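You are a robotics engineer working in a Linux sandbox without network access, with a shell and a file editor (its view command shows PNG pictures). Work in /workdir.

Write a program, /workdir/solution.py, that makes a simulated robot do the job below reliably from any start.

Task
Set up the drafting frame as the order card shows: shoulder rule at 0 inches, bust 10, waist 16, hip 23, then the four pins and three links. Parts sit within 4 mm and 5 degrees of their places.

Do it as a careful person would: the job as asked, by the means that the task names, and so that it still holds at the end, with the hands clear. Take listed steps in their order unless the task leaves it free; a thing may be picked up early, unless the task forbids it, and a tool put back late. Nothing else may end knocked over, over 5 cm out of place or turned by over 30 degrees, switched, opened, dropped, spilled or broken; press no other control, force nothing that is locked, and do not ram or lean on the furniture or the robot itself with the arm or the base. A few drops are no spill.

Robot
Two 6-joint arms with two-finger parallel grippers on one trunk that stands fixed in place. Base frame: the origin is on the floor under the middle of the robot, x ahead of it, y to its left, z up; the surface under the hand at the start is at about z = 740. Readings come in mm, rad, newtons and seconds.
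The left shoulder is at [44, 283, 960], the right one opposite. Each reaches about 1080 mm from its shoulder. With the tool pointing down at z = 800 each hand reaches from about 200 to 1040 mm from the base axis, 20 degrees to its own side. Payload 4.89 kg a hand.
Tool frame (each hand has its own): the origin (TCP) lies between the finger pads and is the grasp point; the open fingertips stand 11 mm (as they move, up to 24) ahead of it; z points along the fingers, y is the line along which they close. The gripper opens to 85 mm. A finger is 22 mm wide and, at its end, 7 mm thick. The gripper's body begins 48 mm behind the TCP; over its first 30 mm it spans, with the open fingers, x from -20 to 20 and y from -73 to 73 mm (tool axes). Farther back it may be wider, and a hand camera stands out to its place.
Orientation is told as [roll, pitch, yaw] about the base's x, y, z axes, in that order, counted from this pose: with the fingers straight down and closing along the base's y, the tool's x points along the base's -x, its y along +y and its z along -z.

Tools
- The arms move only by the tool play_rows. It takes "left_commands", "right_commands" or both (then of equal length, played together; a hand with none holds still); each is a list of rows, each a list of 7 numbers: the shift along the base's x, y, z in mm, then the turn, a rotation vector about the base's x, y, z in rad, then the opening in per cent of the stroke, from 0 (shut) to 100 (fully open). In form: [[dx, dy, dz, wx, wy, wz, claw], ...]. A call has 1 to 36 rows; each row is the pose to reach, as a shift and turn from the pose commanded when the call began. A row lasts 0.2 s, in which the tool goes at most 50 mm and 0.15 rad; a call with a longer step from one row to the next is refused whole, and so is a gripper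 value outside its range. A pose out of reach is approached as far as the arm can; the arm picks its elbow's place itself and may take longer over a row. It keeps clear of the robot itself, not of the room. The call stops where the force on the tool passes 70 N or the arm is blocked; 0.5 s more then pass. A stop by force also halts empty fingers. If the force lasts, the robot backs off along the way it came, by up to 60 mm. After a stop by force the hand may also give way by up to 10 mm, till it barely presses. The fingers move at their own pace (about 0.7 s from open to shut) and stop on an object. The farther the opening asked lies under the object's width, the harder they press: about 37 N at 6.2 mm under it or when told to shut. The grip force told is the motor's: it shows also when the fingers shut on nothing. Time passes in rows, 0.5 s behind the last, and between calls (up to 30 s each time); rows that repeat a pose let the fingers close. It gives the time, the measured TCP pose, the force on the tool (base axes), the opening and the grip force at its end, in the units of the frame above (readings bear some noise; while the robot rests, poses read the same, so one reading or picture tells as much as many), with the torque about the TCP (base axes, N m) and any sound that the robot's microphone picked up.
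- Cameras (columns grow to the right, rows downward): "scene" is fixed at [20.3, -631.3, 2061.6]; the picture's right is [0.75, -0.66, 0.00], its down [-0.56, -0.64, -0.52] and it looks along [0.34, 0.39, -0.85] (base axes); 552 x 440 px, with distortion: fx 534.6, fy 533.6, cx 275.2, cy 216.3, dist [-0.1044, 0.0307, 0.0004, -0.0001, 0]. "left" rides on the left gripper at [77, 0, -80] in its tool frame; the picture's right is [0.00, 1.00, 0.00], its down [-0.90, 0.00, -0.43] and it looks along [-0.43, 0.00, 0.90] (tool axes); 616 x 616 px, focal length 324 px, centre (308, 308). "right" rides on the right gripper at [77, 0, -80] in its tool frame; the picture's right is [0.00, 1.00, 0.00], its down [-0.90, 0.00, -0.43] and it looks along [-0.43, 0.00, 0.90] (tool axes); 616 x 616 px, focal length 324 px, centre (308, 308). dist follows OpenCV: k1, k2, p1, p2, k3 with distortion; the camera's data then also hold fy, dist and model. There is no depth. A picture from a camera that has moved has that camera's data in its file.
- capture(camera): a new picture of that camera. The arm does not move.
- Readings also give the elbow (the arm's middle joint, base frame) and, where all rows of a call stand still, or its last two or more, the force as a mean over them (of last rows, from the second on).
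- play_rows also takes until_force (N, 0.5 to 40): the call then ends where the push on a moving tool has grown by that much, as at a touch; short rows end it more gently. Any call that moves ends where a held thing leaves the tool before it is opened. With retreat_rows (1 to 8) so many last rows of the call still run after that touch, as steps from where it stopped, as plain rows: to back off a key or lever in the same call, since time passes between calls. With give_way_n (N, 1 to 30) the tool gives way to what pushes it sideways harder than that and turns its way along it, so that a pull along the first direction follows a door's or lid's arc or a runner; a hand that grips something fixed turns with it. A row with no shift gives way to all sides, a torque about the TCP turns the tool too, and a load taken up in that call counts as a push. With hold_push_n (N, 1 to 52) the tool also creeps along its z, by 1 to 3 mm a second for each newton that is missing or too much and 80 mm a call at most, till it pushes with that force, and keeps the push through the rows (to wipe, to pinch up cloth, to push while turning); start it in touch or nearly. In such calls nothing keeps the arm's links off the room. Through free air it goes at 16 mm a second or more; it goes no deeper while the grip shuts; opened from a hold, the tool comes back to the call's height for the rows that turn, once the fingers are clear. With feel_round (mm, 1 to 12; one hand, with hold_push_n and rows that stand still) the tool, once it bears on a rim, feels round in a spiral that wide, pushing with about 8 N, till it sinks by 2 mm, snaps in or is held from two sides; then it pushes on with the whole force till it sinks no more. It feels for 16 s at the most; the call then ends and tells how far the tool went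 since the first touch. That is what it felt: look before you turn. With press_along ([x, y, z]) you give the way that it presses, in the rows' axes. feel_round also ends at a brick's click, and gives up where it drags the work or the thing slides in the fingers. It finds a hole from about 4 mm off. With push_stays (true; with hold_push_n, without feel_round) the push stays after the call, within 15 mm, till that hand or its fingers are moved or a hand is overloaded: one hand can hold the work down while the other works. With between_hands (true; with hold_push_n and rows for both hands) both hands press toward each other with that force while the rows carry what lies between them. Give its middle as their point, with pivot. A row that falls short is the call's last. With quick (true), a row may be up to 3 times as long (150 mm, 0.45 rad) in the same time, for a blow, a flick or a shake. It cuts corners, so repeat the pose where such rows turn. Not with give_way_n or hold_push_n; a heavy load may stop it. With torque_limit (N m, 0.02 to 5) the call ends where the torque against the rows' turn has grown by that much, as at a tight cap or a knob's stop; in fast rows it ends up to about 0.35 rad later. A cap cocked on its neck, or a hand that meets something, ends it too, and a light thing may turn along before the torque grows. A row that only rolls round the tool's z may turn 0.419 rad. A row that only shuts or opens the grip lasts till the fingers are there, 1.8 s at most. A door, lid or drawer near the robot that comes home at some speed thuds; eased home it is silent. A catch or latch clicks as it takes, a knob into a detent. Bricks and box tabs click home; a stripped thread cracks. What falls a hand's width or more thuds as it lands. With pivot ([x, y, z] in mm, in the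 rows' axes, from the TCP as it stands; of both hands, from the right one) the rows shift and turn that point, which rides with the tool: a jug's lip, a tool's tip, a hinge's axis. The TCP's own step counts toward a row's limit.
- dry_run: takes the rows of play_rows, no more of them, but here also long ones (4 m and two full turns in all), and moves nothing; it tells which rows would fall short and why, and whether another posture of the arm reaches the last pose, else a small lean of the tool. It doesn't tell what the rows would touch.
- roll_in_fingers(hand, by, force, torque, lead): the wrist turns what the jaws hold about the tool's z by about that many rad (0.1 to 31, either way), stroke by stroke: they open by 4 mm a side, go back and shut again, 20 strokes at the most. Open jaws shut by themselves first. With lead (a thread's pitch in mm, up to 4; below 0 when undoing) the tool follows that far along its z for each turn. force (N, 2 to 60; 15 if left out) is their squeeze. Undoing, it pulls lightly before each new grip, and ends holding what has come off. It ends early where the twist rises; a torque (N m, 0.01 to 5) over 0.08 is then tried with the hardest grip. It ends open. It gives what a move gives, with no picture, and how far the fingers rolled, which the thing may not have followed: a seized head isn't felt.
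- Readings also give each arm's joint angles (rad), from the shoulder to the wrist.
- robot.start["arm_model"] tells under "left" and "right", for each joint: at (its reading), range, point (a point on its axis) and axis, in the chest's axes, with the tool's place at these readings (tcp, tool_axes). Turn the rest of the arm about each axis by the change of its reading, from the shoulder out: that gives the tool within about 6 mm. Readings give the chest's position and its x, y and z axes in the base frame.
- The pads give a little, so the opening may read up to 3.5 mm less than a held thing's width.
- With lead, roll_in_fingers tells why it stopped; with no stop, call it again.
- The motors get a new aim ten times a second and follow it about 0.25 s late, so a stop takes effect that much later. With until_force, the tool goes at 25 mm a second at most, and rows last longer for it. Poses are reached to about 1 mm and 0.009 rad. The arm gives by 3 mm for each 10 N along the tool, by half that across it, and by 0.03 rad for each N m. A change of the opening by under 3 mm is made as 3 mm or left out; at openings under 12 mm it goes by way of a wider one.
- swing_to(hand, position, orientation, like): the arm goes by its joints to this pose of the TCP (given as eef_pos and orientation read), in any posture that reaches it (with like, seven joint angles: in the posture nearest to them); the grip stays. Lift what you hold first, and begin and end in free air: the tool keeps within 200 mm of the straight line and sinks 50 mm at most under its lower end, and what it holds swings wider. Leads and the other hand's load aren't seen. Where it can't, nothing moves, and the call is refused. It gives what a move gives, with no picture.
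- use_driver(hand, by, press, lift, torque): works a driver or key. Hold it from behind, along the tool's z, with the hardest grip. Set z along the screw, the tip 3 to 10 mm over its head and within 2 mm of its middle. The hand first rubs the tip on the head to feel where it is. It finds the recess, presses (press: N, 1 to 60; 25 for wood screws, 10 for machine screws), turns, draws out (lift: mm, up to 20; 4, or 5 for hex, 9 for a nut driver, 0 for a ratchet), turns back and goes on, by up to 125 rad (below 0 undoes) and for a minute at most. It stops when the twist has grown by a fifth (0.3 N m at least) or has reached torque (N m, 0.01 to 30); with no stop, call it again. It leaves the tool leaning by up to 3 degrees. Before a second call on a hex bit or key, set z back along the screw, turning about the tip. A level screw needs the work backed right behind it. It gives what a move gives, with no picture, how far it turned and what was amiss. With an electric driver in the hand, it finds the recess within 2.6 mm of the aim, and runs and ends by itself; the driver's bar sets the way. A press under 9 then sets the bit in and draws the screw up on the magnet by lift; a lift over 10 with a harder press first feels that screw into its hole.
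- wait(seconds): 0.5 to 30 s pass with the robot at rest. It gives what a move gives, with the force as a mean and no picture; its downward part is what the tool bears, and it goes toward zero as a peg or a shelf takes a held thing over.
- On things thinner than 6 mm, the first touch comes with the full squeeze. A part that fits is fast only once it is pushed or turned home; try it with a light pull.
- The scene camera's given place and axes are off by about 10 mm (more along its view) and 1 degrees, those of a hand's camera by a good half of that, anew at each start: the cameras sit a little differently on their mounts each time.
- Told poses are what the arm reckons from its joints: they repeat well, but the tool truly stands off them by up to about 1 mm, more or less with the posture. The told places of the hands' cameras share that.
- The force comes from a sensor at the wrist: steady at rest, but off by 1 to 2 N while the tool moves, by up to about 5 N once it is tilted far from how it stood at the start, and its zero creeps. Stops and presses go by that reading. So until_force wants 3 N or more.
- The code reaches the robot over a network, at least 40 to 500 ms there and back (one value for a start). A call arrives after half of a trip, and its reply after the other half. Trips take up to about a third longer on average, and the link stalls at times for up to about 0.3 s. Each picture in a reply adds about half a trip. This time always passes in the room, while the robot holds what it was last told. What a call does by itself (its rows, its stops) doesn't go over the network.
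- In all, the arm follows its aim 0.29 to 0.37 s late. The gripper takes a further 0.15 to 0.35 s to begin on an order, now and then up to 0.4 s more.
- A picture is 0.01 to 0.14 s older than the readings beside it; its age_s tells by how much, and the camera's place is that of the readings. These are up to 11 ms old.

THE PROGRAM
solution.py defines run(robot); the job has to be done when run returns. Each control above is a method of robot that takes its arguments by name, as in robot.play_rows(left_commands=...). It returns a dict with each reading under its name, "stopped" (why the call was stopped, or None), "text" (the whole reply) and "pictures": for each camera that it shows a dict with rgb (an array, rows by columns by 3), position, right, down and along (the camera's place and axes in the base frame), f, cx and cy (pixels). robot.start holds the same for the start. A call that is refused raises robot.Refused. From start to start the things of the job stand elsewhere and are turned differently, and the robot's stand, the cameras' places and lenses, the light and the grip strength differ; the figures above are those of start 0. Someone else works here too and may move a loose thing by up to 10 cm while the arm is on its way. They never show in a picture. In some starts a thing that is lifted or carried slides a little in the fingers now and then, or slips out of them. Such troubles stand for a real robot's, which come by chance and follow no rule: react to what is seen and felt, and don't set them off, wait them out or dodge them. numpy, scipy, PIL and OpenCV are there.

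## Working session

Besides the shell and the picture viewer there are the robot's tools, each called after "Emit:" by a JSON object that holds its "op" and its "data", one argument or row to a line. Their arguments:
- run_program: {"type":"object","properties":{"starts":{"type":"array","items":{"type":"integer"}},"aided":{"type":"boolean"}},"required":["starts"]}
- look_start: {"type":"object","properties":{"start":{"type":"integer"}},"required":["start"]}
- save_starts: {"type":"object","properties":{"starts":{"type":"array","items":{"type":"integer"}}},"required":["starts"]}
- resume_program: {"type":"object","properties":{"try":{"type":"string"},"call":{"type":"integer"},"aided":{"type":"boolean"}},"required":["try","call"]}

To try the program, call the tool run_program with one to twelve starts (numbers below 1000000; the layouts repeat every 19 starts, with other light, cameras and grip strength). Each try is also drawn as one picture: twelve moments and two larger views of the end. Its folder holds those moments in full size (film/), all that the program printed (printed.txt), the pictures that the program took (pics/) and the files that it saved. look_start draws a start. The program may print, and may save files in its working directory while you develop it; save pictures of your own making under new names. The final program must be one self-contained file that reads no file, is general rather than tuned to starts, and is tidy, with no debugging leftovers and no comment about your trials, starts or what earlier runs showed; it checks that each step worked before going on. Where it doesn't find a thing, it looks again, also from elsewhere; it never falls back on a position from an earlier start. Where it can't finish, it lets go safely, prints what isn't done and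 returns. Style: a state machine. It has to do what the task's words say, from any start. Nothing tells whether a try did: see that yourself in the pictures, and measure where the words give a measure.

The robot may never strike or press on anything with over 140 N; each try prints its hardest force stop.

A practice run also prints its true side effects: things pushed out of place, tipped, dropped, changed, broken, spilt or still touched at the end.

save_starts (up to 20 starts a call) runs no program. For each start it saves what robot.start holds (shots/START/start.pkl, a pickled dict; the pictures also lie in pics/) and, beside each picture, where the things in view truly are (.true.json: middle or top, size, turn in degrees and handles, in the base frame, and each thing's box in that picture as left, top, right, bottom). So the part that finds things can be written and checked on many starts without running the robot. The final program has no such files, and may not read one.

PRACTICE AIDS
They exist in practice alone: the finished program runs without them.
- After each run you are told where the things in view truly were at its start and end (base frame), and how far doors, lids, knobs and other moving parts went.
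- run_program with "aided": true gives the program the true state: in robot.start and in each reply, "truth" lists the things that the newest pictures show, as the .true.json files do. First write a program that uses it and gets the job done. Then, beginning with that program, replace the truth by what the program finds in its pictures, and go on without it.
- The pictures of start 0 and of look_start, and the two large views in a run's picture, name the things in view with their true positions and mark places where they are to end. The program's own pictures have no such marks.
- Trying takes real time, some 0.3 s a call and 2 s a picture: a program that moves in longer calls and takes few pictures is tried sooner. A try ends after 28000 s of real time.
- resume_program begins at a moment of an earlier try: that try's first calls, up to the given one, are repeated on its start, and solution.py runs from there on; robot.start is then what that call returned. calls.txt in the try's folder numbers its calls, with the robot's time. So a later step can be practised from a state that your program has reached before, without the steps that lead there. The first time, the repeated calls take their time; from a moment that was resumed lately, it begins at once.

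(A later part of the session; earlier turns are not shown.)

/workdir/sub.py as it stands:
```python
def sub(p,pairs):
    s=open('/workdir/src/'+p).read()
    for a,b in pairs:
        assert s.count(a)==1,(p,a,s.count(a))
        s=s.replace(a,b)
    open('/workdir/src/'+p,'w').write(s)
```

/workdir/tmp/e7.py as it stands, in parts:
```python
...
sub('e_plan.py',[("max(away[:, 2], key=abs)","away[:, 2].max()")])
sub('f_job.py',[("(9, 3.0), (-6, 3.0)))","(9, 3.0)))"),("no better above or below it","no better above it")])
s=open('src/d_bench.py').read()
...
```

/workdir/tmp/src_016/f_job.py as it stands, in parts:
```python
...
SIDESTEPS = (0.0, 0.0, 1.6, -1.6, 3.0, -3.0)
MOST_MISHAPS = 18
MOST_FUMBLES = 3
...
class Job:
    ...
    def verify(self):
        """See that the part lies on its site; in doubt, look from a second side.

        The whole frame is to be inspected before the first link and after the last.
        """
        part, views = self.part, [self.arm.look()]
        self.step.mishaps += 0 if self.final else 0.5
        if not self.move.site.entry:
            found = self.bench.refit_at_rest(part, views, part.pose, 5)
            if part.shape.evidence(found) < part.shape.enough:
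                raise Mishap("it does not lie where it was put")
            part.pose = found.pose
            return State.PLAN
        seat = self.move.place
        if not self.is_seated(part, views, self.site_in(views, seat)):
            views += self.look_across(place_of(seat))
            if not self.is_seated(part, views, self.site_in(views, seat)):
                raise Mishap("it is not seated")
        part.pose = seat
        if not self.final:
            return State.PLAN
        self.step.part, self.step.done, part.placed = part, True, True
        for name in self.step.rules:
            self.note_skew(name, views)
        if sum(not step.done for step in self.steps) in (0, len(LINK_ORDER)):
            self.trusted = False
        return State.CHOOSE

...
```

```bash
cd /workdir && cat > tmp/e9.py <<'EOF'
from sub import sub
sub('f_job.py',[("        self.step.mishaps += 0 if self.final else 0.5\n","        self.step.mishaps += not self.final\n"),("MOST_MISHAPS = 18","MOST_MISHAPS = 21")])
EOF
PYTHONPATH=. python3 tmp/e9.py; python3 build.py; cat mis.sh ln.sh; ./mis.sh 017 >/dev/null; grep -n "waist pin" runs/017_start108/printed.txt | head -80
```

```text
#!/bin/bash
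# mis.sh run : mishaps, plans and retries
for d in runs/$1*; do [ -f $d/log.txt ] && cp $d/log.txt $d/printed.txt; echo "== $d"; grep -nE "^[a-z][a-z ]*: |^STRAIGHTEN|^Not done|^The |Traceback|Error|TOUCH|force on the tool" $d/printed.txt | awk '!(/force on the tool changed/ && /until_force/) || /gap 20.0/ && 0 || !/err \[[^]]* [0-5]\.[0-9]?\]/' | sed 's/stopped in row \([0-9]*\) ([a-z]* hand): the force on the tool changed[^=]*t=/TOUCH\1 t=/; s/  */ /g' | cut -c1-${W:-170} | uniq -f1 | head -${N:-30}; done
#!/bin/bash
# ln.sh run from to (line numbers)
f=$(ls -d runs/$1*|head -1)/printed.txt
sed -n "$2,$3p" $f | grep -vE "play n=[0-9]*  -> None|^ +(board|rule tray|link tray|(long|medium|short) link) \[" | sed 's/stopped in row \([0-9]*\) ([a-z]* hand): the force on the tool changed[^=]*t=/TOUCH\1 t=/; s/  */ /g; s/\[ /[/g; s/TRUE/T/; s/-0\. /0 /g; s/\. / /g; s/\.\]/]/g; s/\.0,/,/g; s/\.0\]/]/g' | cut -c1-${W:-200}
494:PLAN waist pin t=428
496:APPROACH waist pin t=428
499:GRASP waist pin t=440
506:drop: waist pin at y -403
509:waist pin: DROPPED
510:RECOVER waist pin t=456
511:FIND waist pin t=459
525:PLAN waist pin t=464
526:INSPECT waist pin t=464
567:PLAN waist pin t=485
569:APPROACH waist pin t=485
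572:GRASP waist pin t=492
576:waist pin: the fingers did not close on it
577:RECOVER waist pin t=498
578:FIND waist pin t=502
592:PLAN waist pin t=507
593:INSPECT waist pin t=507
634:PLAN waist pin t=528
636:APPROACH waist pin t=528
639:GRASP waist pin t=534
643:waist pin: the fingers did not close on it
644:RECOVER waist pin t=541
645:FIND waist pin t=545
658:PLAN waist pin t=549
659:INSPECT waist pin t=549
700:PLAN waist pin t=569
702:NUDGE waist pin t=569
709:FIND waist pin t=584
721:PLAN waist pin t=587
722:INSPECT waist pin t=587
763:PLAN waist pin t=609
765:APPROACH waist pin t=609
768:GRASP waist pin t=615
772:waist pin: the fingers did not close on it
773:RECOVER waist pin t=622
774:FIND waist pin t=626
786:PLAN waist pin t=631
787:INSPECT waist pin t=631
828:PLAN waist pin t=650
830:APPROACH waist pin t=650
833:GRASP waist pin t=657
837:waist pin: the fingers did not close on it
838:RECOVER waist pin t=663
839:FIND waist pin t=667
861:PLAN waist pin t=675
862:INSPECT waist pin t=675
903:PLAN waist pin t=695
905:APPROACH waist pin t=695
908:GRASP waist pin t=705
912:waist pin: the fingers did not close on it
913:RECOVER waist pin t=711
914:FIND waist pin t=715
976:PLAN waist pin t=750
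977:INSPECT waist pin t=750
1018:PLAN waist pin t=769
1020:NUDGE waist pin t=769
1027:FIND waist pin t=785
1039:PLAN waist pin t=789
1040:INSPECT waist pin t=789
1081:PLAN waist pin t=809
1083:APPROACH waist pin t=809
1086:GRASP waist pin t=818
1093:CARRY waist pin t=826
1094:ALIGN waist pin t=831
1107:LOWER waist pin t=837
1112:RELEASE waist pin t=840
1113:VERIFY waist pin t=845
1120:PLAN waist pin t=845
```

```bash
cd /workdir && W=230 ./ln.sh 017_start108 511 527;  W=230 ./ln.sh 017_start108 567 592; W=230 ./ln.sh 017_start108 634 658; W=230 ./ln.sh 017_start108 700 721; W=230 ./ln.sh 017_start108 763 786;  W=230 ./ln.sh 017_start108 828 861; W=230 ./ln.sh 017_start108 903 976;  W=230 ./ln.sh 017_start108 1018 1039; W=230 ./ln.sh 017_start108 1081 1095; grep "^    board" runs/017_start108/printed.txt
```

```text
FIND waist pin t=459
 [view 90 right]
 [view 91 right]
 update 0.5s
 pin [691.4 -455.1 748.1] r[-178.9 90 -24 ] [-0.91 0.42 0 ] T [685, -453, 748] turn -114.0 tilt 90
 update 1.2s
 pin [751.8 -505.6 764.5] r[93.4 -64.1 -74.9] [-0.95 -0.31 -0.03] T [745, -508, 764] turn -71.0 tilt 90
 pin [690.9 -455.7 748.4] r[4.4 90 159.4] [-0.91 0.42 0 ] T [685, -453, 748] turn -114.0 tilt 90
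PLAN waist pin t=464
INSPECT waist pin t=464
 [view 92 right]
PLAN waist pin t=485
 plan 2.7s pin cost 22.4 right grip [-27 0 0] r[180 -90 0] gap 26 pick [751.8 -505.6 764.5] r[180 88.5 18.2] place [719.8 -296.1 762.5] r[-178.4 90 0 ] entry 0.0
APPROACH waist pin t=485
 [view 98 right]
 refit pin [751.5 -505.9 764 ] r[92.9 -64.1 -74.8] collar:40/0.82 inner:28/0.68 shaft:34/0.74 tip:17/0.71 T [745, -508, 764] turn -71.0 tilt 90
GRASP waist pin t=492
 play n=11 {'until_force': 6} -> None t=497 tcp [750.7 -506.6 790.9] err [-0.3 -0.6 -0.1] [3 -4 2] F [0.7 0.2 0.6] gap 26.4
waist pin: the fingers did not close on it
RECOVER waist pin t=498
FIND waist pin t=502
 [view 99 right]
 [view 100 right]
 update 0.4s
 pin [690.9 -455.7 748.4] r[4.4 90 159.4] [-0.91 0.42 0 ] T [685, -453, 748] turn -114.0 tilt 90
 update 1.1s
 pin [753.8 -512.2 764.8] r[176.6 90 14 ] [-0.95 -0.3 0 ] T [748, -514, 764] turn -73.0 tilt 90
 pin [691.8 -455.7 748.3] r[-3.4 90 151.4] [-0.91 0.43 0 ] T [685, -453, 748] turn -114.0 tilt 90
PLAN waist pin t=507
PLAN waist pin t=528
 plan 2.5s pin cost 23.5 right grip [-27 0 0] r[180 -90 0] gap 26 pick [753.8 -512.2 764.8] r[-180 90 17.4] place [719.8 -296.1 762.5] r[-178.4 90 0 ] entry 0.0
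APPROACH waist pin t=528
 [view 107 right]
 refit pin [754.3 -512.2 764.4] r[3.9 90 -159.7] collar:41/0.88 inner:28/0.64 shaft:33/0.79 tip:17/0.88 T [748, -514, 764] turn -73.0 tilt 90
GRASP waist pin t=534
 play n=11 {'until_force': 6} -> None t=539 tcp [754.8 -512.9 791.7] err [0.5 -0.7 0.3] [3 -1 4] F [0.7 -0.3 0.4] gap 25.6
waist pin: the fingers did not close on it
RECOVER waist pin t=541
FIND waist pin t=545
 [view 108 right]
 [view 109 right]
 update 0.4s
 pin [691.8 -455.7 748.3] r[-3.4 90 151.4] [-0.91 0.43 0 ] T [685, -453, 748] turn -114.0 tilt 90
 update 0.2s
 pin [691.6 -455.7 748.3] r[1.1 90 156.1] [-0.91 0.42 0 ] T [685, -453, 748] turn -114.0 tilt 90
PLAN waist pin t=549
PLAN waist pin t=569
 plan 0.3s pin None
NUDGE waist pin t=569
nudge: pin right tip [23 2 4] by [-90 2 0] [691.6 -455.7 748.3] r[1.1 90 156.1] 0.5s
 play n=5 {'until_force': 4} -> None t=577 tcp [715.5 -453.7 775.7] err [0.6 -0.4 -0.1] [2 -4 4] F [1 -0.4 0.3] gap 0.0
 play n=20 {'until_force': 15} -> None t=582 tcp [625.8 -451.1 776 ] err [0.8 -0.2 0.2] [0 -4 4] F [1.2 -0.1 -0.3] gap 0.0
FIND waist pin t=584
 [view 116 right]
 [view 117 right]
 update 0.1s
 update 0.2s
 pin [610 -454.6 749.4] r[0.7 90 179.6] [-1 0.02 0 ] T [604, -455, 748] turn -90.0 tilt 90
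PLAN waist pin t=587
PLAN waist pin t=609
 plan 1.9s pin cost 12.4 right grip [-20.5 0 36.5] r[-180 -70 -0] gap 16 pick [610 -454.6 749.4] r[0 90 178.9] place [778.8 -386.6 770 ] r[0 0 103.5] entry 9.0
APPROACH waist pin t=609
 [view 124 right]
 refit pin [609.8 -454.6 748.9] r[0.7 90 179.8] collar:41/0.95 inner:33/0.67 shaft:13/1.00 tip:7/1.00 T [604, -455, 748] turn -90.0 tilt 90
GRASP waist pin t=615
 play n=11 {'until_force': 6} -> None t=621 tcp [574 -454.9 769.6] err [0.7 -0.9 0.1] [-2 2 -1] F [1.5 -0.5 0.4] gap 16.1
waist pin: the fingers did not close on it
RECOVER waist pin t=622
FIND waist pin t=626
 [view 125 right]
 [view 126 right]
 update 0.1s
 update 0.2s
 pin [614.7 -457.6 748.7] r[-0.3 90 -179 ] [-1 -0.02 0 ] T [608, -458, 748] turn -88.0 tilt 90
PLAN waist pin t=631
PLAN waist pin t=650
 plan 2.5s pin cost 14.4 right grip [-20.5 0 36.5] r[-180 -70 -0] gap 16 pick [614.7 -457.6 748.7] r[0 90 -178.6] place [778.8 -386.6 770 ] r[0 0 103.5] entry 9.0
APPROACH waist pin t=650
 [view 133 right]
 refit pin [613.7 -458.2 748.4] r[-0.5 90 -179.3] collar:41/1.00 inner:34/0.68 shaft:13/1.00 tip:7/0.86 T [608, -458, 748] turn -88.0 tilt 90
GRASP waist pin t=657
 play n=11 {'until_force': 6} -> None t=661 tcp [578.3 -459.8 768.9] err [1.1 -0.8 0 ] [-2 -3 3] F [1.4 -0.4 0.5] gap 15.6
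waist pin: the fingers did not close on it
RECOVER waist pin t=663
FIND waist pin t=667
 [view 134 right]
 [view 135 right]
 update 0.2s
 update 0.1s
 [view 136 right]
 [view 137 right]
 update 0.6s
 update 0.2s
 pin [755.4 -515.2 764.6] r[2.5 90 -160.7] [-0.96 -0.29 0 ] T [749, -517, 764] turn -73.0 tilt 90
PLAN waist pin t=675
PLAN waist pin t=695
 plan 3.0s pin cost 23.6 right grip [-27 0 0] r[0 90 0] gap 26 pick [755.4 -515.2 764.6] r[0 90 -163.2] place [719.8 -296.1 762.5] r[-88.4 90 0 ] entry 0.0
APPROACH waist pin t=695
 [view 144 right]
 refit pin [754.8 -514.4 764.3] r[2.2 90 -161.3] collar:41/0.63 inner:29/0.72 shaft:31/0.68 tip:15/0.93 T [749, -517, 764] turn -73.0 tilt 90
GRASP waist pin t=705
 play n=11 {'until_force': 6} -> None t=709 tcp [755.6 -514.6 791.5] err [0.8 -0.3 0.2] [2 0 3] F [1.2 -0.6 0 ] gap 25.9
waist pin: the fingers did not close on it
RECOVER waist pin t=711
FIND waist pin t=715
 [view 145 right]
 [view 146 right]
 update 0.5s
 update 0.1s
 [view 147 right]
 [view 148 right]
 update 0.6s
 update 0.1s
 [view 149 right]
 [view 150 right]
 update 0.5s
 update 0.1s
 [view 151 right]
 [view 152 right]
 update 0.5s
 update 0.1s
 [view 153 right]
 [view 154 right]
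 update 0.2s
 update 0.1s
 [view 155 right]
 [view 156 right]
 update 0.0s
 update 1.2s
 pin [754.1 -513.7 763.3] r[109.7 76.6 -51.3] [-0.94 -0.33 -0.08] T [748, -515, 764] turn -72.0 tilt 90
PLAN waist pin t=750
PLAN waist pin t=769
 plan 0.4s pin None
NUDGE waist pin t=769
nudge: pin right tip [-24 1 4] by [130 -4 0] [754.1 -513.7 763.3] r[109.7 76.6 -51.3] 0.3s
 play n=5 {'until_force': 4} -> None t=777 tcp [731.5 -513.2 791.4] err [1.3 -0.2 0.5] [-3 -2 6] F [1 -0.5 0.1] gap 0.0
 play n=28 {'until_force': 15} -> None t=783 tcp [861 -517.2 791.1] err [0.9 -0.7 0.2] [-3 -2 6] F [-0.1 -0.6 0.1] gap 0.0
FIND waist pin t=785
 [view 163 right]
 [view 164 right]
 update 0.4s
 update 0.2s
 pin [877.1 -511.7 764.9] r[0.3 90 -179.8] [-1 0 0] T [870, -511, 764] turn -90.0 tilt 90
PLAN waist pin t=789
PLAN waist pin t=809
 plan 4.4s pin cost 12.4 right grip [19.3 0 13.5] r[180 -60 180] gap 24 pick [877.1 -511.7 764.9] r[0 -90 -0.1] place [829.6 -388.4 770 ] r[0 0 -76.6] entry 9.0
APPROACH waist pin t=809
 [view 171 right]
 refit pin [877 -511.9 764.3] r[0.1 90 179.5] collar:50/1.00 inner:35/0.94 shaft:13/1.00 tip:8/1.00 T [870, -511, 764] turn -90.0 tilt 90
GRASP waist pin t=818
 play n=11 {'until_force': 6} -> None t=822 tcp [863.8 -512.3 783.7] err [0.4 -0.6 0.1] [-1 -2 4] F [1 -1.3 0.1] gap 24.4
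 [view 172 right]
 held [-0.3 -0.2 0.5] r[-0.2 0 0 ] | world [877.1 -512.6 789.8] r[-69.5 -89.9 69 ] | collar:26/1.00 inner:40/0.93 shaft:12/1.00 tip:7/1.00 1/0.98 T [870, -512, 790] turn -90.0 tilt 90
CARRY waist pin t=826
ALIGN waist pin t=831
 [view 173 right]
    board [755.3 -94.  754.5] r[ 0.   0.  -1.6] TRUE [755.0, -94.0, 754.0] turn -91.0 tilt 0
    board [755.3 -92.7 752.8] r[ 0.   0.  -1.2] TRUE [755.0, -94.0, 754.0] turn -91.0 tilt 0
    board [755.1 -92.2 752.9] r[ 0.   0.  -1.1] TRUE [755.0, -94.0, 754.0] turn -91.0 tilt 0
    board [754.4 -93.6 753.2] r[ 0.   0.  -1.3] TRUE [755.0, -94.0, 754.0] turn -91.0 tilt 0
    board [754.4 -93.8 753.3] r[ 0.   0.  -1.3] TRUE [755.0, -94.0, 754.0] turn -91.0 tilt 0
    board [754.4 -93.6 753.3] r[ 0.   0.  -1.3] TRUE [755.0, -94.0, 754.0] turn -91.0 tilt 0
    board [754.5 -93.7 753.4] r[ 0.   0.  -1.3] TRUE [755.0, -94.0, 754.0] turn -91.0 tilt 0
    board [754.4 -93.5 753.1] r[ 0.   0.  -1.3] TRUE [755.0, -94.0, 754.0] turn -91.0 tilt 0
    board [754.4 -93.6 753.2] r[ 0.   0.  -1.3] TRUE [755.0, -94.0, 754.0] turn -91.0 tilt 0
    board [754.5 -93.5 753.2] r[ 0.   0.  -1.3] TRUE [755.0, -94.0, 754.0] turn -91.0 tilt 0
    board [754.3 -93.5 753.2] r[ 0.   0.  -1.3] TRUE [755.0, -94.0, 754.0] turn -91.0 tilt 0
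    board [754.4 -93.7 753.3] r[ 0.   0.  -1.3] TRUE [755.0, -94.0, 754.0] turn -91.0 tilt 0
    board [754.5 -93.5 753.3] r[ 0.   0.  -1.3] TRUE [755.0, -94.0, 754.0] turn -91.0 tilt 0
```

```bash
cd /workdir && ls && wc -l src/*.py && ls runs 2>/dev/null | tail -30
```

```text
all_truth.txt
base.py
build.py
core.py
crop.py
dev.py
ln.sh
log.sh
m1.py
m2.py
m3.py
m4.py
m5.py
m6.py
m7.py
m8.py
mis.sh
mkres.py
mont.py
off.py
pics
proto.py
runs
shots
show.py
solution.py
src
start0
stress.py
sub.py
t1.py
t10.py
t11.py
t12.py
t13.py
t14.py
t15.py
t16.py
t17.py
t18.py
t19.py
t2.py
t20.py
t21.py
t22.py
t23.py
t24.py
t25.py
t26.py
t3.py
t30.py
t31.py
t32.py
t33.py
t34.py
t35.py
t36.py
t37.py
t38.py
t39.py
t4.py
t40.py
t41.py
t42.py
t43.py
t5.py
t6.py
t7.py
t8.py
t9.py
tmp
tr.py
   219 src/a_geometry.py
   602 src/b_vision.py
   167 src/c_arm.py
   365 src/d_bench.py
   385 src/e_plan.py
   623 src/f_job.py
  2361 total
011_start21
011_start22
011_start28
011_start30
011_start31
011_start32
011_start35
011_start36
011_start41
011_start48
011_start50
013_start20
014_start20
015_start20
016_start100
016_start101
016_start102
016_start103
016_start104
016_start105
016_start106
016_start107
017_start108
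017_start109
017_start110
017_start111
017_start112
017_start113
017_start114
017_start115
```

```bash
cd /workdir && cat src/f_job.py
```

```text
# ------------------------------------------------------------------ the job

class State(Enum):
    SURVEY = auto()
    CALIBRATE = auto()
    CHOOSE = auto()
    FIND = auto()
    PLAN = auto()
    NUDGE = auto()
    APPROACH = auto()
    GRASP = auto()
    CARRY = auto()
    ALIGN = auto()
    LOWER = auto()
    RELEASE = auto()
    VERIFY = auto()
    STRAIGHTEN = auto()
    INSPECT = auto()
    RECOVER = auto()
    FINISH = auto()


# After a mishap in any other state the frame may have been disturbed.
HARMLESS = (State.SURVEY, State.CALIBRATE, State.FIND, State.PLAN, State.APPROACH, State.INSPECT)


class Mishap(Exception):
    """A step did not go as it should."""


class Step:
    """One line of the order card.  A pin's step takes whichever pin is best to get."""

    def __init__(self, name, kind, rules, part, site):
        self.name, self.kind, self.rules, self.part, self.site = f"{name} {kind}", kind, rules, part, site
        self.done = False
        self.last_seen = None
        self.shunned, self.nudged = [], []
        self.mishaps = self.fumbles = 0


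# The views from which a camera is calibrated: range, yaw, lean and roll.
CALIBRATION_VIEWS = ((190, -1.3, 0.3, 0.0), (190, -0.5, 0.2, -0.3), (230, 0.0, 0.45, 0.0), (140, 0.0, 0.0, 0.0),
                     (190, 0.0, 0.1, 0.0), (260, 0.6, 0.3, 0.3), (190, 1.3, 0.3, 0.0))
# How far to one side a part is aimed in each try to put it in.
SIDESTEPS = (0.0, 0.0, 1.6, -1.6, 3.0, -3.0)
MOST_MISHAPS = 21
MOST_FUMBLES = 3
MOST_PINCHES = 4
MOST_SKEW = 2.2
HOVER = 6.0


class Job:
    def __init__(self, robot):
        self.robot = robot
        self.troubles = (Mishap, robot.Refused, np.linalg.LinAlgError, cv2.error)
        self.bench = Bench()
        self.arms = {side: Arm(robot, side) for side in ("right", "left")}
        self.planner = Planner(self.bench, self.arms)
        self.arm = self.arms["left"]
        self.steps = [Step(name, "rule", {name}, rule, functools.partial(self.rule_site, name))
                      for name, rule in self.bench.rules.items()]
        self.steps += [Step(name, "pin", {name}, None, functools.partial(self.pin_site, name))
                       for name in self.bench.rules]
        self.steps += [Step(name, "link", set(ends[:2]), self.bench.links[name],
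                            functools.partial(self.link_site, *ends)) for name, *ends in LINK_ORDER]
        self.step = self.part = self.move = self.held = self.target = None
        self.final, self.trusted = False, True
        self.doubts = []
        self.pinches = dict.fromkeys(self.bench.rules, 0)
        self.tries = self.other_mishaps = 0

    def run(self):
        state = State.SURVEY
        while state:
            try:
                state = getattr(self, state.name.lower())()
            except self.troubles as trouble:
                print(f"{self.step.name if self.step else state.name.lower()}: {trouble}")
                self.trusted &= state in HARMLESS
                state = State.RECOVER

    # Where the parts belong

    def rule_site(self, name):
        within = shift(STUD_X[0] - RULE_STUD_HOLES[0], station_y(RULE_INCHES[name]), RULE_SIZE[2] / 2)
        return Site(self.bench.board.pose @ within, self.bench.board, STUD_HEIGHT)

    def pin_site(self, name):
        rule = self.bench.rules[name]
        return Site(rule.pose @ shift(PIN_PLACES[name], 0, RULE_SIZE[2] / 2 + PIN_COLLAR),
                    rule, PIN_SHORT - PIN_COLLAR)

    def link_site(self, first, second, layer):
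        start, end = (place_of(self.pin_site(name).pose) for name in (first, second))
        pose = shift(*(start + end) / 2) @ spin("z", np.arctan2(*(end - start)[1::-1]))
        return Site(raised(pose, PIN_COLLAR + (layer + 0.5) * LINK_HEIGHT), None,
                    PIN_LONG - PIN_COLLAR - layer * LINK_HEIGHT)

    def skew(self, name):
        """How far the play on the studs has let a rule's pin hole swing aside."""
        rule = self.bench.rules[name]
        if not rule.placed:
            return 0.0
        return abs(moved(inverse(self.rule_site(name).pose) @ rule.pose, (PIN_PLACES[name], 0, 0))[1])

    def rule_to_straighten(self):
        return next((name for name, count in self.pinches.items()
                     if count < MOST_PINCHES and self.skew(name) > MOST_SKEW), None)

    # Moving and looking

    def check(self, stopped):
        if stopped:
            raise Mishap(stopped)

    def travel(self, goal):
        carried = (self.part, self.held) if self.held is not None else ()
        way = self.planner.route(self.arm, goal, *carried)
        if way is None:
            raise Mishap("no free way")
        self.check(self.arm.follow(way, *((28.0, 0.1) if carried else ())))

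    def descend(self, tool):
        """Feel the way in with open fingers, from a pose behind that of the grip."""
        arm = self.arm
        self.check(arm.go(tool @ shift(z=-38)))
        if arm.feel(tool, 6):
            if distance(arm.pose(), tool) > 3:
                raise Mishap("the fingers met something on the way down")
            arm.go(placed_at(tool, place_of(arm.pose())) @ shift(z=-1))

    def park(self):
        self.travel(placed_at(DOWN, self.arm.base + (300, 220 * self.arm.sign, 20)))

    def use(self, arm):
        """Change arms.  They measure a little differently, so all poses go along with the board's."""
        change = np.eye(4)
        if arm is not self.arm:
            self.park()
            self.arm = arm
            if arm.board is not None:
                change = arm.board @ inverse(self.bench.board.pose)
                for thing in self.bench.things():
                    thing.pose = None if thing.pose is None else change @ thing.pose
        return change

    def look_at(self, target, range_, *angles):
        """A list with the view of a target, or an empty one where the arm cannot get there."""
        pose = self.arm.view_pose(np.asarray(target), range_, *angles)
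        if pose is None or self.planner.route(self.arm, pose) is None:
            return []
        self.arm.opening = FULL_GAP
        self.travel(pose)
        return [self.arm.look()]

    def look_across(self, target):
        """A slanting view of a target, at right angles to the hand's present one."""
        yaw = self.arm.yaw_and_tilt(self.arm.pose())[0]
        outward = np.arctan2(*(target - self.arm.base)[1::-1])
        return self.look_at(target, 190, yaw + np.pi / 2 * (1 if yaw < outward else -1), 12 * DEGREE)

    def views_of(self, spot):
        """Views of a place from two sides, taken by the nearer arm."""
        self.use(max(self.arms.values(), key=lambda arm: 150 * (arm is self.arm)
                     - np.linalg.norm(arm.base[:2] - spot[:2])))
        spot = np.array([*spot[:2], self.bench.table() + 15])
        return [view for way in (1, -1) for view in self.look_at(spot + way * np.array([-65, 55, 0]), 270)]

    def scan(self, spot):
        views = self.views_of(spot)
        if views:
            self.bench.update_slabs(views, spot, self.step.part)
            if self.step.kind == "pin":
                self.bench.update_pins(views, spot)

    # Measuring

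    def follow_board(self):
        """If the board has been pushed aside, take all along that has been put on it."""
        bench, old = self.bench, self.bench.board.pose
        ends = moved(old, [(-110, 240 * way, 0) for way in (-self.arm.sign, self.arm.sign)])
        new = bench.find_board([view for end in ends for view in self.look_at(end, 200)], old)
        change = np.eye(4) if new is None else raised(new, old[2, 3] - new[2, 3]) @ inverse(old)
        if np.linalg.norm(moved(change, ends) - ends, axis=1).max() > 2.5:
            for thing in bench.things():
                if thing.placed or thing is bench.board:
                    thing.pose = change @ thing.pose
            for arm in self.arms.values():
                arm.board = change @ arm.board

    def measure_held(self, view, needed):
        """Find how the part sits between the fingers; it may have slid or turned on the pads.

        One picture tells little of depth.  So a rule or link is taken to keep its depth, and a pin
        that is carried upright to slide mostly downward, unless the part has clearly turned.
        """
        if not -4.5 < self.arm.gap() - self.move.grip.width < 2:
            raise Mishap("the part is not between the fingers")
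        tool, part = self.arm.pose(), self.part
        guess = tool @ self.held
        if part.kind == "pin":
            aside = np.cross(tool[:3, 1], place_of(guess) - view.eye)
            x, _, z = (aside * (1, 1, 8 if self.move.grip.for_fitting else 1)) @ tool[:3, :3]
            pivot = placed_at(tool @ spin("y", np.arctan2(-z, x)), place_of(guess))
            kept, loose = (2, 0.5, 0.03, 0.005, 0.004, 0.005), (4, 0.5, 0.4, 0.005, 0.15, 0.005)
            slides, turns, margin = (0, -4, 4), (0, -0.3, 0.3, -0.6, 0.6), 0.15
        else:
            pivot = tool @ shift(z=fingertip(self.move.grip.width) - 4)
            kept, loose = (3, 0.5, 0.3, 0.01, 0.02, 0.01), (5, 0.5, 2, 0.02, 0.05, 0.01)
            slides, turns, margin = range(-18, 19, 6), (0, -0.1, 0.1, -0.2, 0.2), 0.18
        blockers, evidence = self.bench.blockers([part]), part.shape.evidence
        best = fit(part.shape, [view], guess, kept, 3, blockers, pivot)
        for doubtful, spread, angles, gain in ((0.8, kept, [0], 0.08), (0.75, loose, turns, margin)):
            if evidence(best) < doubtful:
                other = max((fit(part.shape, [view], pivot @ shift(x) @ spin("y", turn) @ inverse(pivot) @ guess,
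                                 spread, 4, blockers, pivot) for x in slides for turn in angles), key=evidence)
                if evidence(other) > evidence(best) + gain and distance(other.pose, guess) < 24:
                    best = other
        if evidence(best) > 0.8 * part.shape.enough:
            self.held = inverse(tool) @ best.pose
        elif needed and self.move.site.entry:
            raise Mishap("the part cannot be made out in the hand")

    def site_in(self, views, pose):
        """A site's pose put right by where the views show the thing that it lies on."""
        site, part = self.move.site, self.part
        if not site.entry:
            return pose
        points = moved(pose, key_points(part))
        point = points[np.argmin(np.linalg.norm(points - views[0].eye, axis=1))]
        anchor = site.anchor or min(self.bench.rules.values(),
                                    key=lambda rule: abs(moved(inverse(rule.pose), point)[1]))
        blockers = self.bench.part_boxes([anchor, part])
        blockers += part.shape.boxes(pose if self.held is None else self.arm.pose() @ self.held)
        found = fit(anchor.shape, views, anchor.pose, (2, 2, 0.7, 0.003, 0.003, 0.006), 6, blockers,
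                    pivot=placed_at(anchor.pose, point))
        if found.seen() < 25 or found.support() < 0.4:
            raise Mishap(f"the {anchor.name} is not where it was")
        change = found.pose @ inverse(anchor.pose)
        if part.kind == "rule":
            return levelled(change @ pose)
        return shift(*(moved(change, point) - point)) @ pose

    def note_skew(self, name, views):
        """Take note of how a rule is turned on its studs, if the views show that."""
        rule, middle = self.bench.rules[name], shift(np.mean(RULE_STUD_HOLES))
        studs = self.rule_site(name).pose @ middle
        found = self.bench.refit(rule, views, rule.pose, (1, 1, 0.7, 0.003, 0.003, 0.02), 7, pivot=studs)
        if found.seen() > 60 and found.support() > 0.5:
            x, y, _ = moved(inverse(studs) @ found.pose, (PIN_PLACES[name], 0, 0))
            rule.pose = studs @ spin("z", np.arctan2(y, x)) @ inverse(middle)
            for step in self.steps:
                if step.done and step.kind != "rule" and name in step.rules:
                    step.part.pose = step.site().pose

    def is_seated(self, part, views, goal):
        """Whether a part fits the views on its seat, and no better above it."""
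        evidence, aside = part.shape.evidence, 0.5 if part.kind == "pin" else 2.0
        down, *others = (self.bench.refit(part, views, raised(goal, height),
                                          (aside, aside, rise, rise / 150, rise / 100, 0.01), 4)
                         for height, rise in ((0, 0.1), (0, 3.0), (9, 3.0)))
        other = max(others, key=evidence)
        found = other if evidence(other) > evidence(down) + 0.06 else down
        beside, above = misfit(part, found.pose, goal)
        needed, allowed = (0.55, 2.5) if part.kind == "pin" else (0.45, 4.0)
        return evidence(found) > needed and beside < allowed and abs(above) < 4.5

    def tool_at_target(self):
        """The tool's pose that puts the part on its target, as it now sits in the fingers."""
        tool, grip = self.target @ inverse(self.held), self.move.grip
        if not self.planner.can_put(self.arm, self.part, raised(tool, grip.short), grip.width):
            raise Mishap("it sits too much askew in the fingers")
        return tool

    def sidestep(self, pose):
        """The aim of the present try: aside from a pose in the way that the pictures tell least about."""
        side, tool = SIDESTEPS[self.tries], self.arm.pose()
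        if self.part.kind == "link":
            near, far = key_points(self.part)
            return pose @ shift(near[0]) @ spin("z", side / (far[0] - near[0])) @ shift(-near[0])
        return shift(*(0.8 * side * unit(tool[:3, 0] * (1, 1, 0)))) @ pose

    # The states

    def survey(self):
        """Find the board roughly, by its cloth."""
        views = [View(self.robot.start["pictures"][side], FULL_GAP) for side in self.arms]
        self.use(self.arms["right"])
        for x, y in ((700, 0), (620, -250), (620, 200), (800, -100)):
            views += self.look_at((x, y, NOMINAL_TABLE), 430, 0.0, 0.0)
            self.bench.board.pose = self.bench.spot_cloth(views)
            if self.bench.board.pose is not None:
                return State.CALIBRATE
        raise Mishap("the board was not found")

    def calibrate(self):
        """Find how each hand's camera sits, and where that arm sees the board."""
        waiting = [arm for arm in self.arms.values() if arm.board is None]
        if not waiting:
            return State.CHOOSE
        self.use(waiting[0])
        arm, board = self.arm, self.bench.board.pose
        spot = moved(board, (10 + 15 * self.other_mishaps, 140 * arm.sign, 0))
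        views = [view for angles in CALIBRATION_VIEWS for view in self.look_at(spot, *angles)]
        arm.correction, spot[2], error = calibrate(views, spot)
        if error > 0.8:
            raise Mishap("the camera could not be calibrated")
        views += self.look_at(moved(board, (-110, 240 * arm.sign, 0)), 200)
        arm.board = self.bench.find_board(views, placed_at(board, (*place_of(board)[:2], spot[2])))
        if arm.board is None:
            raise Mishap("the board's scale was not found")
        self.bench.board.pose = arm.board
        return State.CALIBRATE

    def choose(self):
        """Take up the next line of the order card."""
        self.step = self.part = self.move = None
        if self.rule_to_straighten():
            return State.STRAIGHTEN
        self.step = next((step for step in self.steps if not step.done), None)
        if self.step is None:
            return State.FINISH if self.trusted else State.INSPECT
        return State.PLAN if self.candidates() else State.FIND

    def candidates(self):
        parts = self.bench.pins if self.step.kind == "pin" else [self.step.part]
        return [part for part in parts if part.pose is not None and not part.placed]

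    def find(self):
        """Look where the part was last seen, then where such parts lie, then all over the table.

        A rule or link that shows only at the edge of the views is looked at again from above.
        """
        step, board = self.step, self.bench.board.pose
        home = moved(board, (0, 480, 0) if step.kind == "rule" else (-20, -490, 0))
        first = home if step.last_seen is None else step.last_seen
        others = [moved(board, (x, y, 0)) for x in (-140, 90) for y in range(-750, 751, 250)]
        others.sort(key=lambda spot: np.linalg.norm(spot - first))
        for spot in [first] + [home] * (first is not home) + others:
            self.scan(spot)
            if step.kind != "pin" and self.candidates() and np.linalg.norm((place_of(step.part.pose) - spot)[:2]) > 170:
                spot, step.part.pose = place_of(step.part.pose), None
                self.scan(spot)
            if self.candidates():
                return State.PLAN
        step.mishaps += MOST_MISHAPS // 3
        self.bench.empty_places = []
        raise Mishap("it was not found")

    def plan(self):
        """Choose the part, the arm, the grip, and the place to bring it to; or else nudge the part.

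        A frame that is not trusted is inspected first.  A link that would hinder that is laid aside,
        and so is one that lies rolled, for it is hard to tell how it then sits in the fingers.
        """
        step, goal = self.step, self.step.site()
        if step.mishaps > MOST_MISHAPS:
            return State.FINISH
        in_the_way = step.kind == "link" and not self.trusted and self.bench.lies_at_pin(step.part)
        if not (self.trusted or in_the_way):
            return State.INSPECT
        lay_aside = in_the_way or (step.kind == "link" and abs(step.part.pose[2, 1]) > np.sin(8 * DEGREE))
        parts = sorted(self.candidates(), key=lambda part: -abs(part.pose[2, 2]))
        plans = []
        for part in parts:
            if not plans or abs(part.pose[2, 2]) > 0.7:
                plans += [(move, part) for move in [self.planner.plan(part, goal, step.shunned, lay_aside)] if move]
        self.move, self.part = min(plans, key=lambda plan: plan[0].cost + 0.5 * (plan[0].arm is not self.arm),
                                   default=(None, parts[-1 - step.mishaps % len(parts)]))
        step.last_seen = place_of(self.part.pose)
        if (self.move is None or step.fumbles >= MOST_FUMBLES) and self.bench.lies_free(self.part):
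            return State.NUDGE
        if self.move is None:
            raise Mishap("there is no way to take it to its place")
        self.final = self.move.site is goal
        change = self.use(self.move.arm)
        self.move = self.move._replace(pick=change @ self.move.pick, place=change @ self.move.place)
        return State.APPROACH

    def nudge(self):
        """Push or drag a part into the open with shut fingers, then look for it anew."""
        step = self.step
        self.move, step.fumbles, self.trusted = None, 0, False
        nudge = self.planner.nudge(self.part, step.nudged)
        if nudge is None:
            raise Mishap("the fingers cannot get at it")
        arm, way, step.last_seen = nudge
        step.nudged.append(step.last_seen)
        change = self.use(arm)
        way = [change @ tool for tool in way]
        arm.opening = 0.0
        self.travel(raised(way[0], 45))
        self.check(arm.go(raised(way[0], 16)))
        dragged = self.part.kind != "pin"
        touched = arm.feel(raised(way[0], -6 * dragged), 4)
        way = [raised(tool, arm.commanded()[2, 3] - way[0][2, 3] + (touched and not dragged)) for tool in way]
        if not dragged:
            arm.follow(way, 5.0, 0.03, until_force=15)
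        elif touched:
            arm.follow(way, 5.0, 0.03, hold_push_n=6)
        arm.go(raised(arm.commanded(), 45), speed=15)
        self.part.pose = self.part = None
        step.mishaps += 1
        return State.FIND

    def approach(self):
        """Come close, and see whether the part is still there."""
        arm, part, grip = self.arm, self.part, self.move.grip
        arm.opening = grip.gap
        self.travel(self.move.pick @ grip.pose @ shift(z=-48))
        found = self.bench.refit_at_rest(part, [arm.look()], part.pose, 5)
        if part.shape.evidence(found) < part.shape.enough:
            self.bench.empty_places.append(place_of(part.pose))
            raise Mishap("it is no longer where it was")
        change = found.pose @ inverse(part.pose)
        far = distance(found.pose, part.pose) > 3
        part.pose = found.pose
        if far:
            return State.PLAN
        self.move = self.move._replace(pick=change @ self.move.pick)
        return State.GRASP

    def grasp(self):
        arm, part, grip = self.arm, self.part, self.move.grip
        self.step.fumbles += 1
        self.descend(self.move.pick @ grip.pose)
        arm.set_gap(0)
        if arm.gap() < 1.5:
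            self.bench.empty_places.append(place_of(part.pose))
        if not -4.5 < arm.gap() - grip.width < 2:
            raise Mishap("the fingers did not close on it")
        self.held, part.pose = inverse(arm.pose()) @ self.move.pick, None
        self.held[1, 3] = inverse(grip.pose)[1, 3]
        self.check(arm.go(raised(arm.commanded(), 26), speed=8))
        self.measure_held(arm.look(), needed=part.kind != "pin")
        self.tries = self.step.fumbles = 0
        return State.CARRY

    def carry(self):
        self.target = self.move.place
        self.travel(raised(self.tool_at_target(), self.move.site.entry + HOVER + 4))
        return State.ALIGN

    def align(self):
        """Bring the part over its site, going by pictures that show both."""
        arm, site = self.arm, self.move.site
        for look in range(5):
            view = arm.look()
            self.measure_held(view, needed=True)
            self.target = self.sidestep(self.site_in([view], self.move.place))
            hover = raised(self.target, site.entry + HOVER)
            beside, above = misfit(self.part, arm.pose() @ self.held, hover)
            tilt = np.linalg.norm(turn_between(arm.pose() @ self.held, hover))
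            if not site.entry or (beside < 0.6 + 0.15 * look and abs(above) < 5 and tilt < 0.03):
                return State.LOWER
            self.check(arm.settle(raised(self.tool_at_target(), site.entry + HOVER),
                                  moved(self.held, key_points(self.part)), 0.5))
        raise Mishap("it could not be brought over its place")

    def lower(self):
        """Lower the part until it bears, and see how deep it has gone.

        A pin that has missed stands on the rim of its hole, which tells how far it is from the camera.
        """
        arm, site = self.arm, self.move.site
        height = (arm.pose() @ self.held)[2, 3] - self.target[2, 3]
        start = arm.commanded()
        arm.go(raised(start, -height - 2), speed=2.5, until_force=6)
        view = arm.look()
        self.measure_held(view, needed=False)
        beside, above = misfit(self.part, arm.pose() @ self.held, self.target)
        allowed = (0.3 + 0.05 * self.tries) * site.entry + 0.5 * self.move.grip.short
        if not site.entry or (above < allowed and beside < 3.5):
            return State.RELEASE
        if self.part.kind == "pin" and abs(above - site.entry) < 4:
            self.held = inverse(arm.pose()) @ along_sight(view, arm.pose() @ self.held, site.entry - above)
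        self.tries += 1
        arm.go(start, speed=8)
        if self.tries == len(SIDESTEPS):
            raise Mishap("it does not go in")
        return State.ALIGN

    def release(self):
        """Stop pressing, so that the fingers drag nothing along, then open and draw back."""
        arm = self.arm
        self.part.pose, self.held = arm.pose() @ self.held, None
        self.step.last_seen = place_of(self.part.pose)
        arm.go(raised(arm.commanded(), max(arm.pose()[2, 3] - arm.commanded()[2, 3], 0) + 1.2))
        arm.set_gap(self.move.grip.gap)
        arm.go(raised(arm.commanded(), 50), speed=15)
        return State.VERIFY

    def verify(self):
        """See that the part lies on its site; in doubt, look from a second side.

        The whole frame is to be inspected before the first link and after the last.
        """
        part, views = self.part, [self.arm.look()]
        self.step.mishaps += not self.final
        if not self.move.site.entry:
            found = self.bench.refit_at_rest(part, views, part.pose, 5)
            if part.shape.evidence(found) < part.shape.enough:
                raise Mishap("it does not lie where it was put")
            part.pose = found.pose
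            return State.PLAN
        seat = self.move.place
        if not self.is_seated(part, views, self.site_in(views, seat)):
            views += self.look_across(place_of(seat))
            if not self.is_seated(part, views, self.site_in(views, seat)):
                raise Mishap("it is not seated")
        part.pose = seat
        if not self.final:
            return State.PLAN
        self.step.part, self.step.done, part.placed = part, True, True
        for name in self.step.rules:
            self.note_skew(name, views)
        if sum(not step.done for step in self.steps) in (0, len(LINK_ORDER)):
            self.trusted = False
        return State.CHOOSE

    def straighten(self):
        """Close the fingers round a rule that has swung on its studs, which pushes it back into line."""
        name = self.rule_to_straighten()
        self.pinches[name] += 1
        pinch = self.planner.pinch(self.bench.rules[name], self.rule_site(name).pose, name)
        if pinch is None:
            raise Mishap(f"the {name} rule cannot be reached")
        arm, grip = pinch
        self.use(arm)
        tool = self.rule_site(name).pose @ grip.pose
        arm.opening = grip.gap
        self.travel(tool @ shift(z=-48))
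        self.descend(tool)
        arm.set_gap(grip.width - 3)
        arm.set_gap(grip.gap)
        arm.go(raised(arm.commanded(), 50), speed=15)
        self.note_skew(name, [arm.look()])
        return State.CHOOSE

    def inspect(self):
        """Look over the frame.  A part that is amiss is put in anew, unless another one lies on it."""
        self.trusted, self.doubts = True, []
        self.follow_board()
        amiss = []
        for side in (self.arm.sign, -self.arm.sign):
            views = self.views_of(moved(self.bench.board.pose, (70, 165 * side, 0)))
            for step in self.steps:
                if not (views and step.done and side * moved(inverse(self.bench.board.pose),
                                                             place_of(step.part.pose))[1] > 0):
                    continue
                if step.kind == "rule":
                    self.note_skew(*step.rules, views)
                if not (step.kind == "pin" and self.bears_others(step)
                        or self.is_seated(step.part, views, step.part.pose)
                        or self.is_seated(step.part, self.look_across(place_of(step.part.pose))
                                          + views, step.part.pose)):
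                    amiss.append(step)
        for step in sorted(amiss, key=self.steps.index, reverse=True):
            step.mishaps += 1
            if self.bears_others(step) or step.mishaps > MOST_MISHAPS:
                self.doubts.append(f"the {step.name} may not be seated")
            else:
                step.done, step.part.placed, step.part.pose = False, False, None
        return State.CHOOSE

    def bears_others(self, step):
        return any(other.done and other.rules & step.rules for other in self.steps[self.steps.index(step) + 1:])

    def recover(self):
        """After a mishap: get the hand free and empty, and look for the part anew."""
        try:
            self.free_hand()
        except self.troubles as trouble:
            print(f"recover: {trouble}")
        self.held = None
        if self.step is None:
            self.other_mishaps += 1
            if self.other_mishaps > MOST_MISHAPS // 2:
                return State.FINISH
            return State.SURVEY if self.bench.board.pose is None else State.CALIBRATE
        if self.move is not None:
            self.step.shunned.append((self.move.arm.side, self.move.grip.pose))
        if self.part is not None:
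            self.part.pose = None
        self.part = self.move = None
        self.step.mishaps += 1
        return State.FINISH if self.step.mishaps > MOST_MISHAPS else State.FIND

    def free_hand(self):
        """Put a held part back where it was taken, or else down where it is; then open and rise."""
        arm = self.arm
        if self.held is not None and arm.gap() > 1.5:
            tool = self.move.pick @ self.move.grip.pose
            sunk = (moved(self.move.pick, outline_points(self.part))[:, 2].min()
                    - moved(tool @ self.held, outline_points(self.part))[:, 2].min())
            way = self.planner.route(arm, raised(tool, 24 + max(sunk, 0)), self.part, self.held)
            if way:
                arm.follow(way, 28.0, 0.1)
            if arm.gap() > 1.5:
                arm.go(raised(arm.commanded(), -100), speed=4, until_force=5)
                arm.go(raised(arm.commanded(), 1.2))
        if self.held is not None:
            self.step.last_seen = place_of(arm.pose() @ self.held)
        if arm.opening < arm.gap() + 2:
            arm.set_gap(min(max(arm.gap(), LINK_WIDTH) + 10, FULL_GAP))
        arm.go(raised(arm.commanded(), max(self.bench.table() + 110 - arm.commanded()[2, 3], 1)), speed=15)

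    def finish(self):
        """Take the hand away and tell what is left undone."""
        try:
            self.park()
        except self.troubles as trouble:
            print(f"The arm stays where it is: {trouble}")
        left = [step.name for step in self.steps if not step.done] + self.doubts
        left += [f"the {name} rule lies askew" for name in self.bench.rules if self.skew(name) > 4]
        print("Not done: " + ", ".join(left) if left else "The drafting frame is set up.")


def run(robot):
    Job(robot).run()
```

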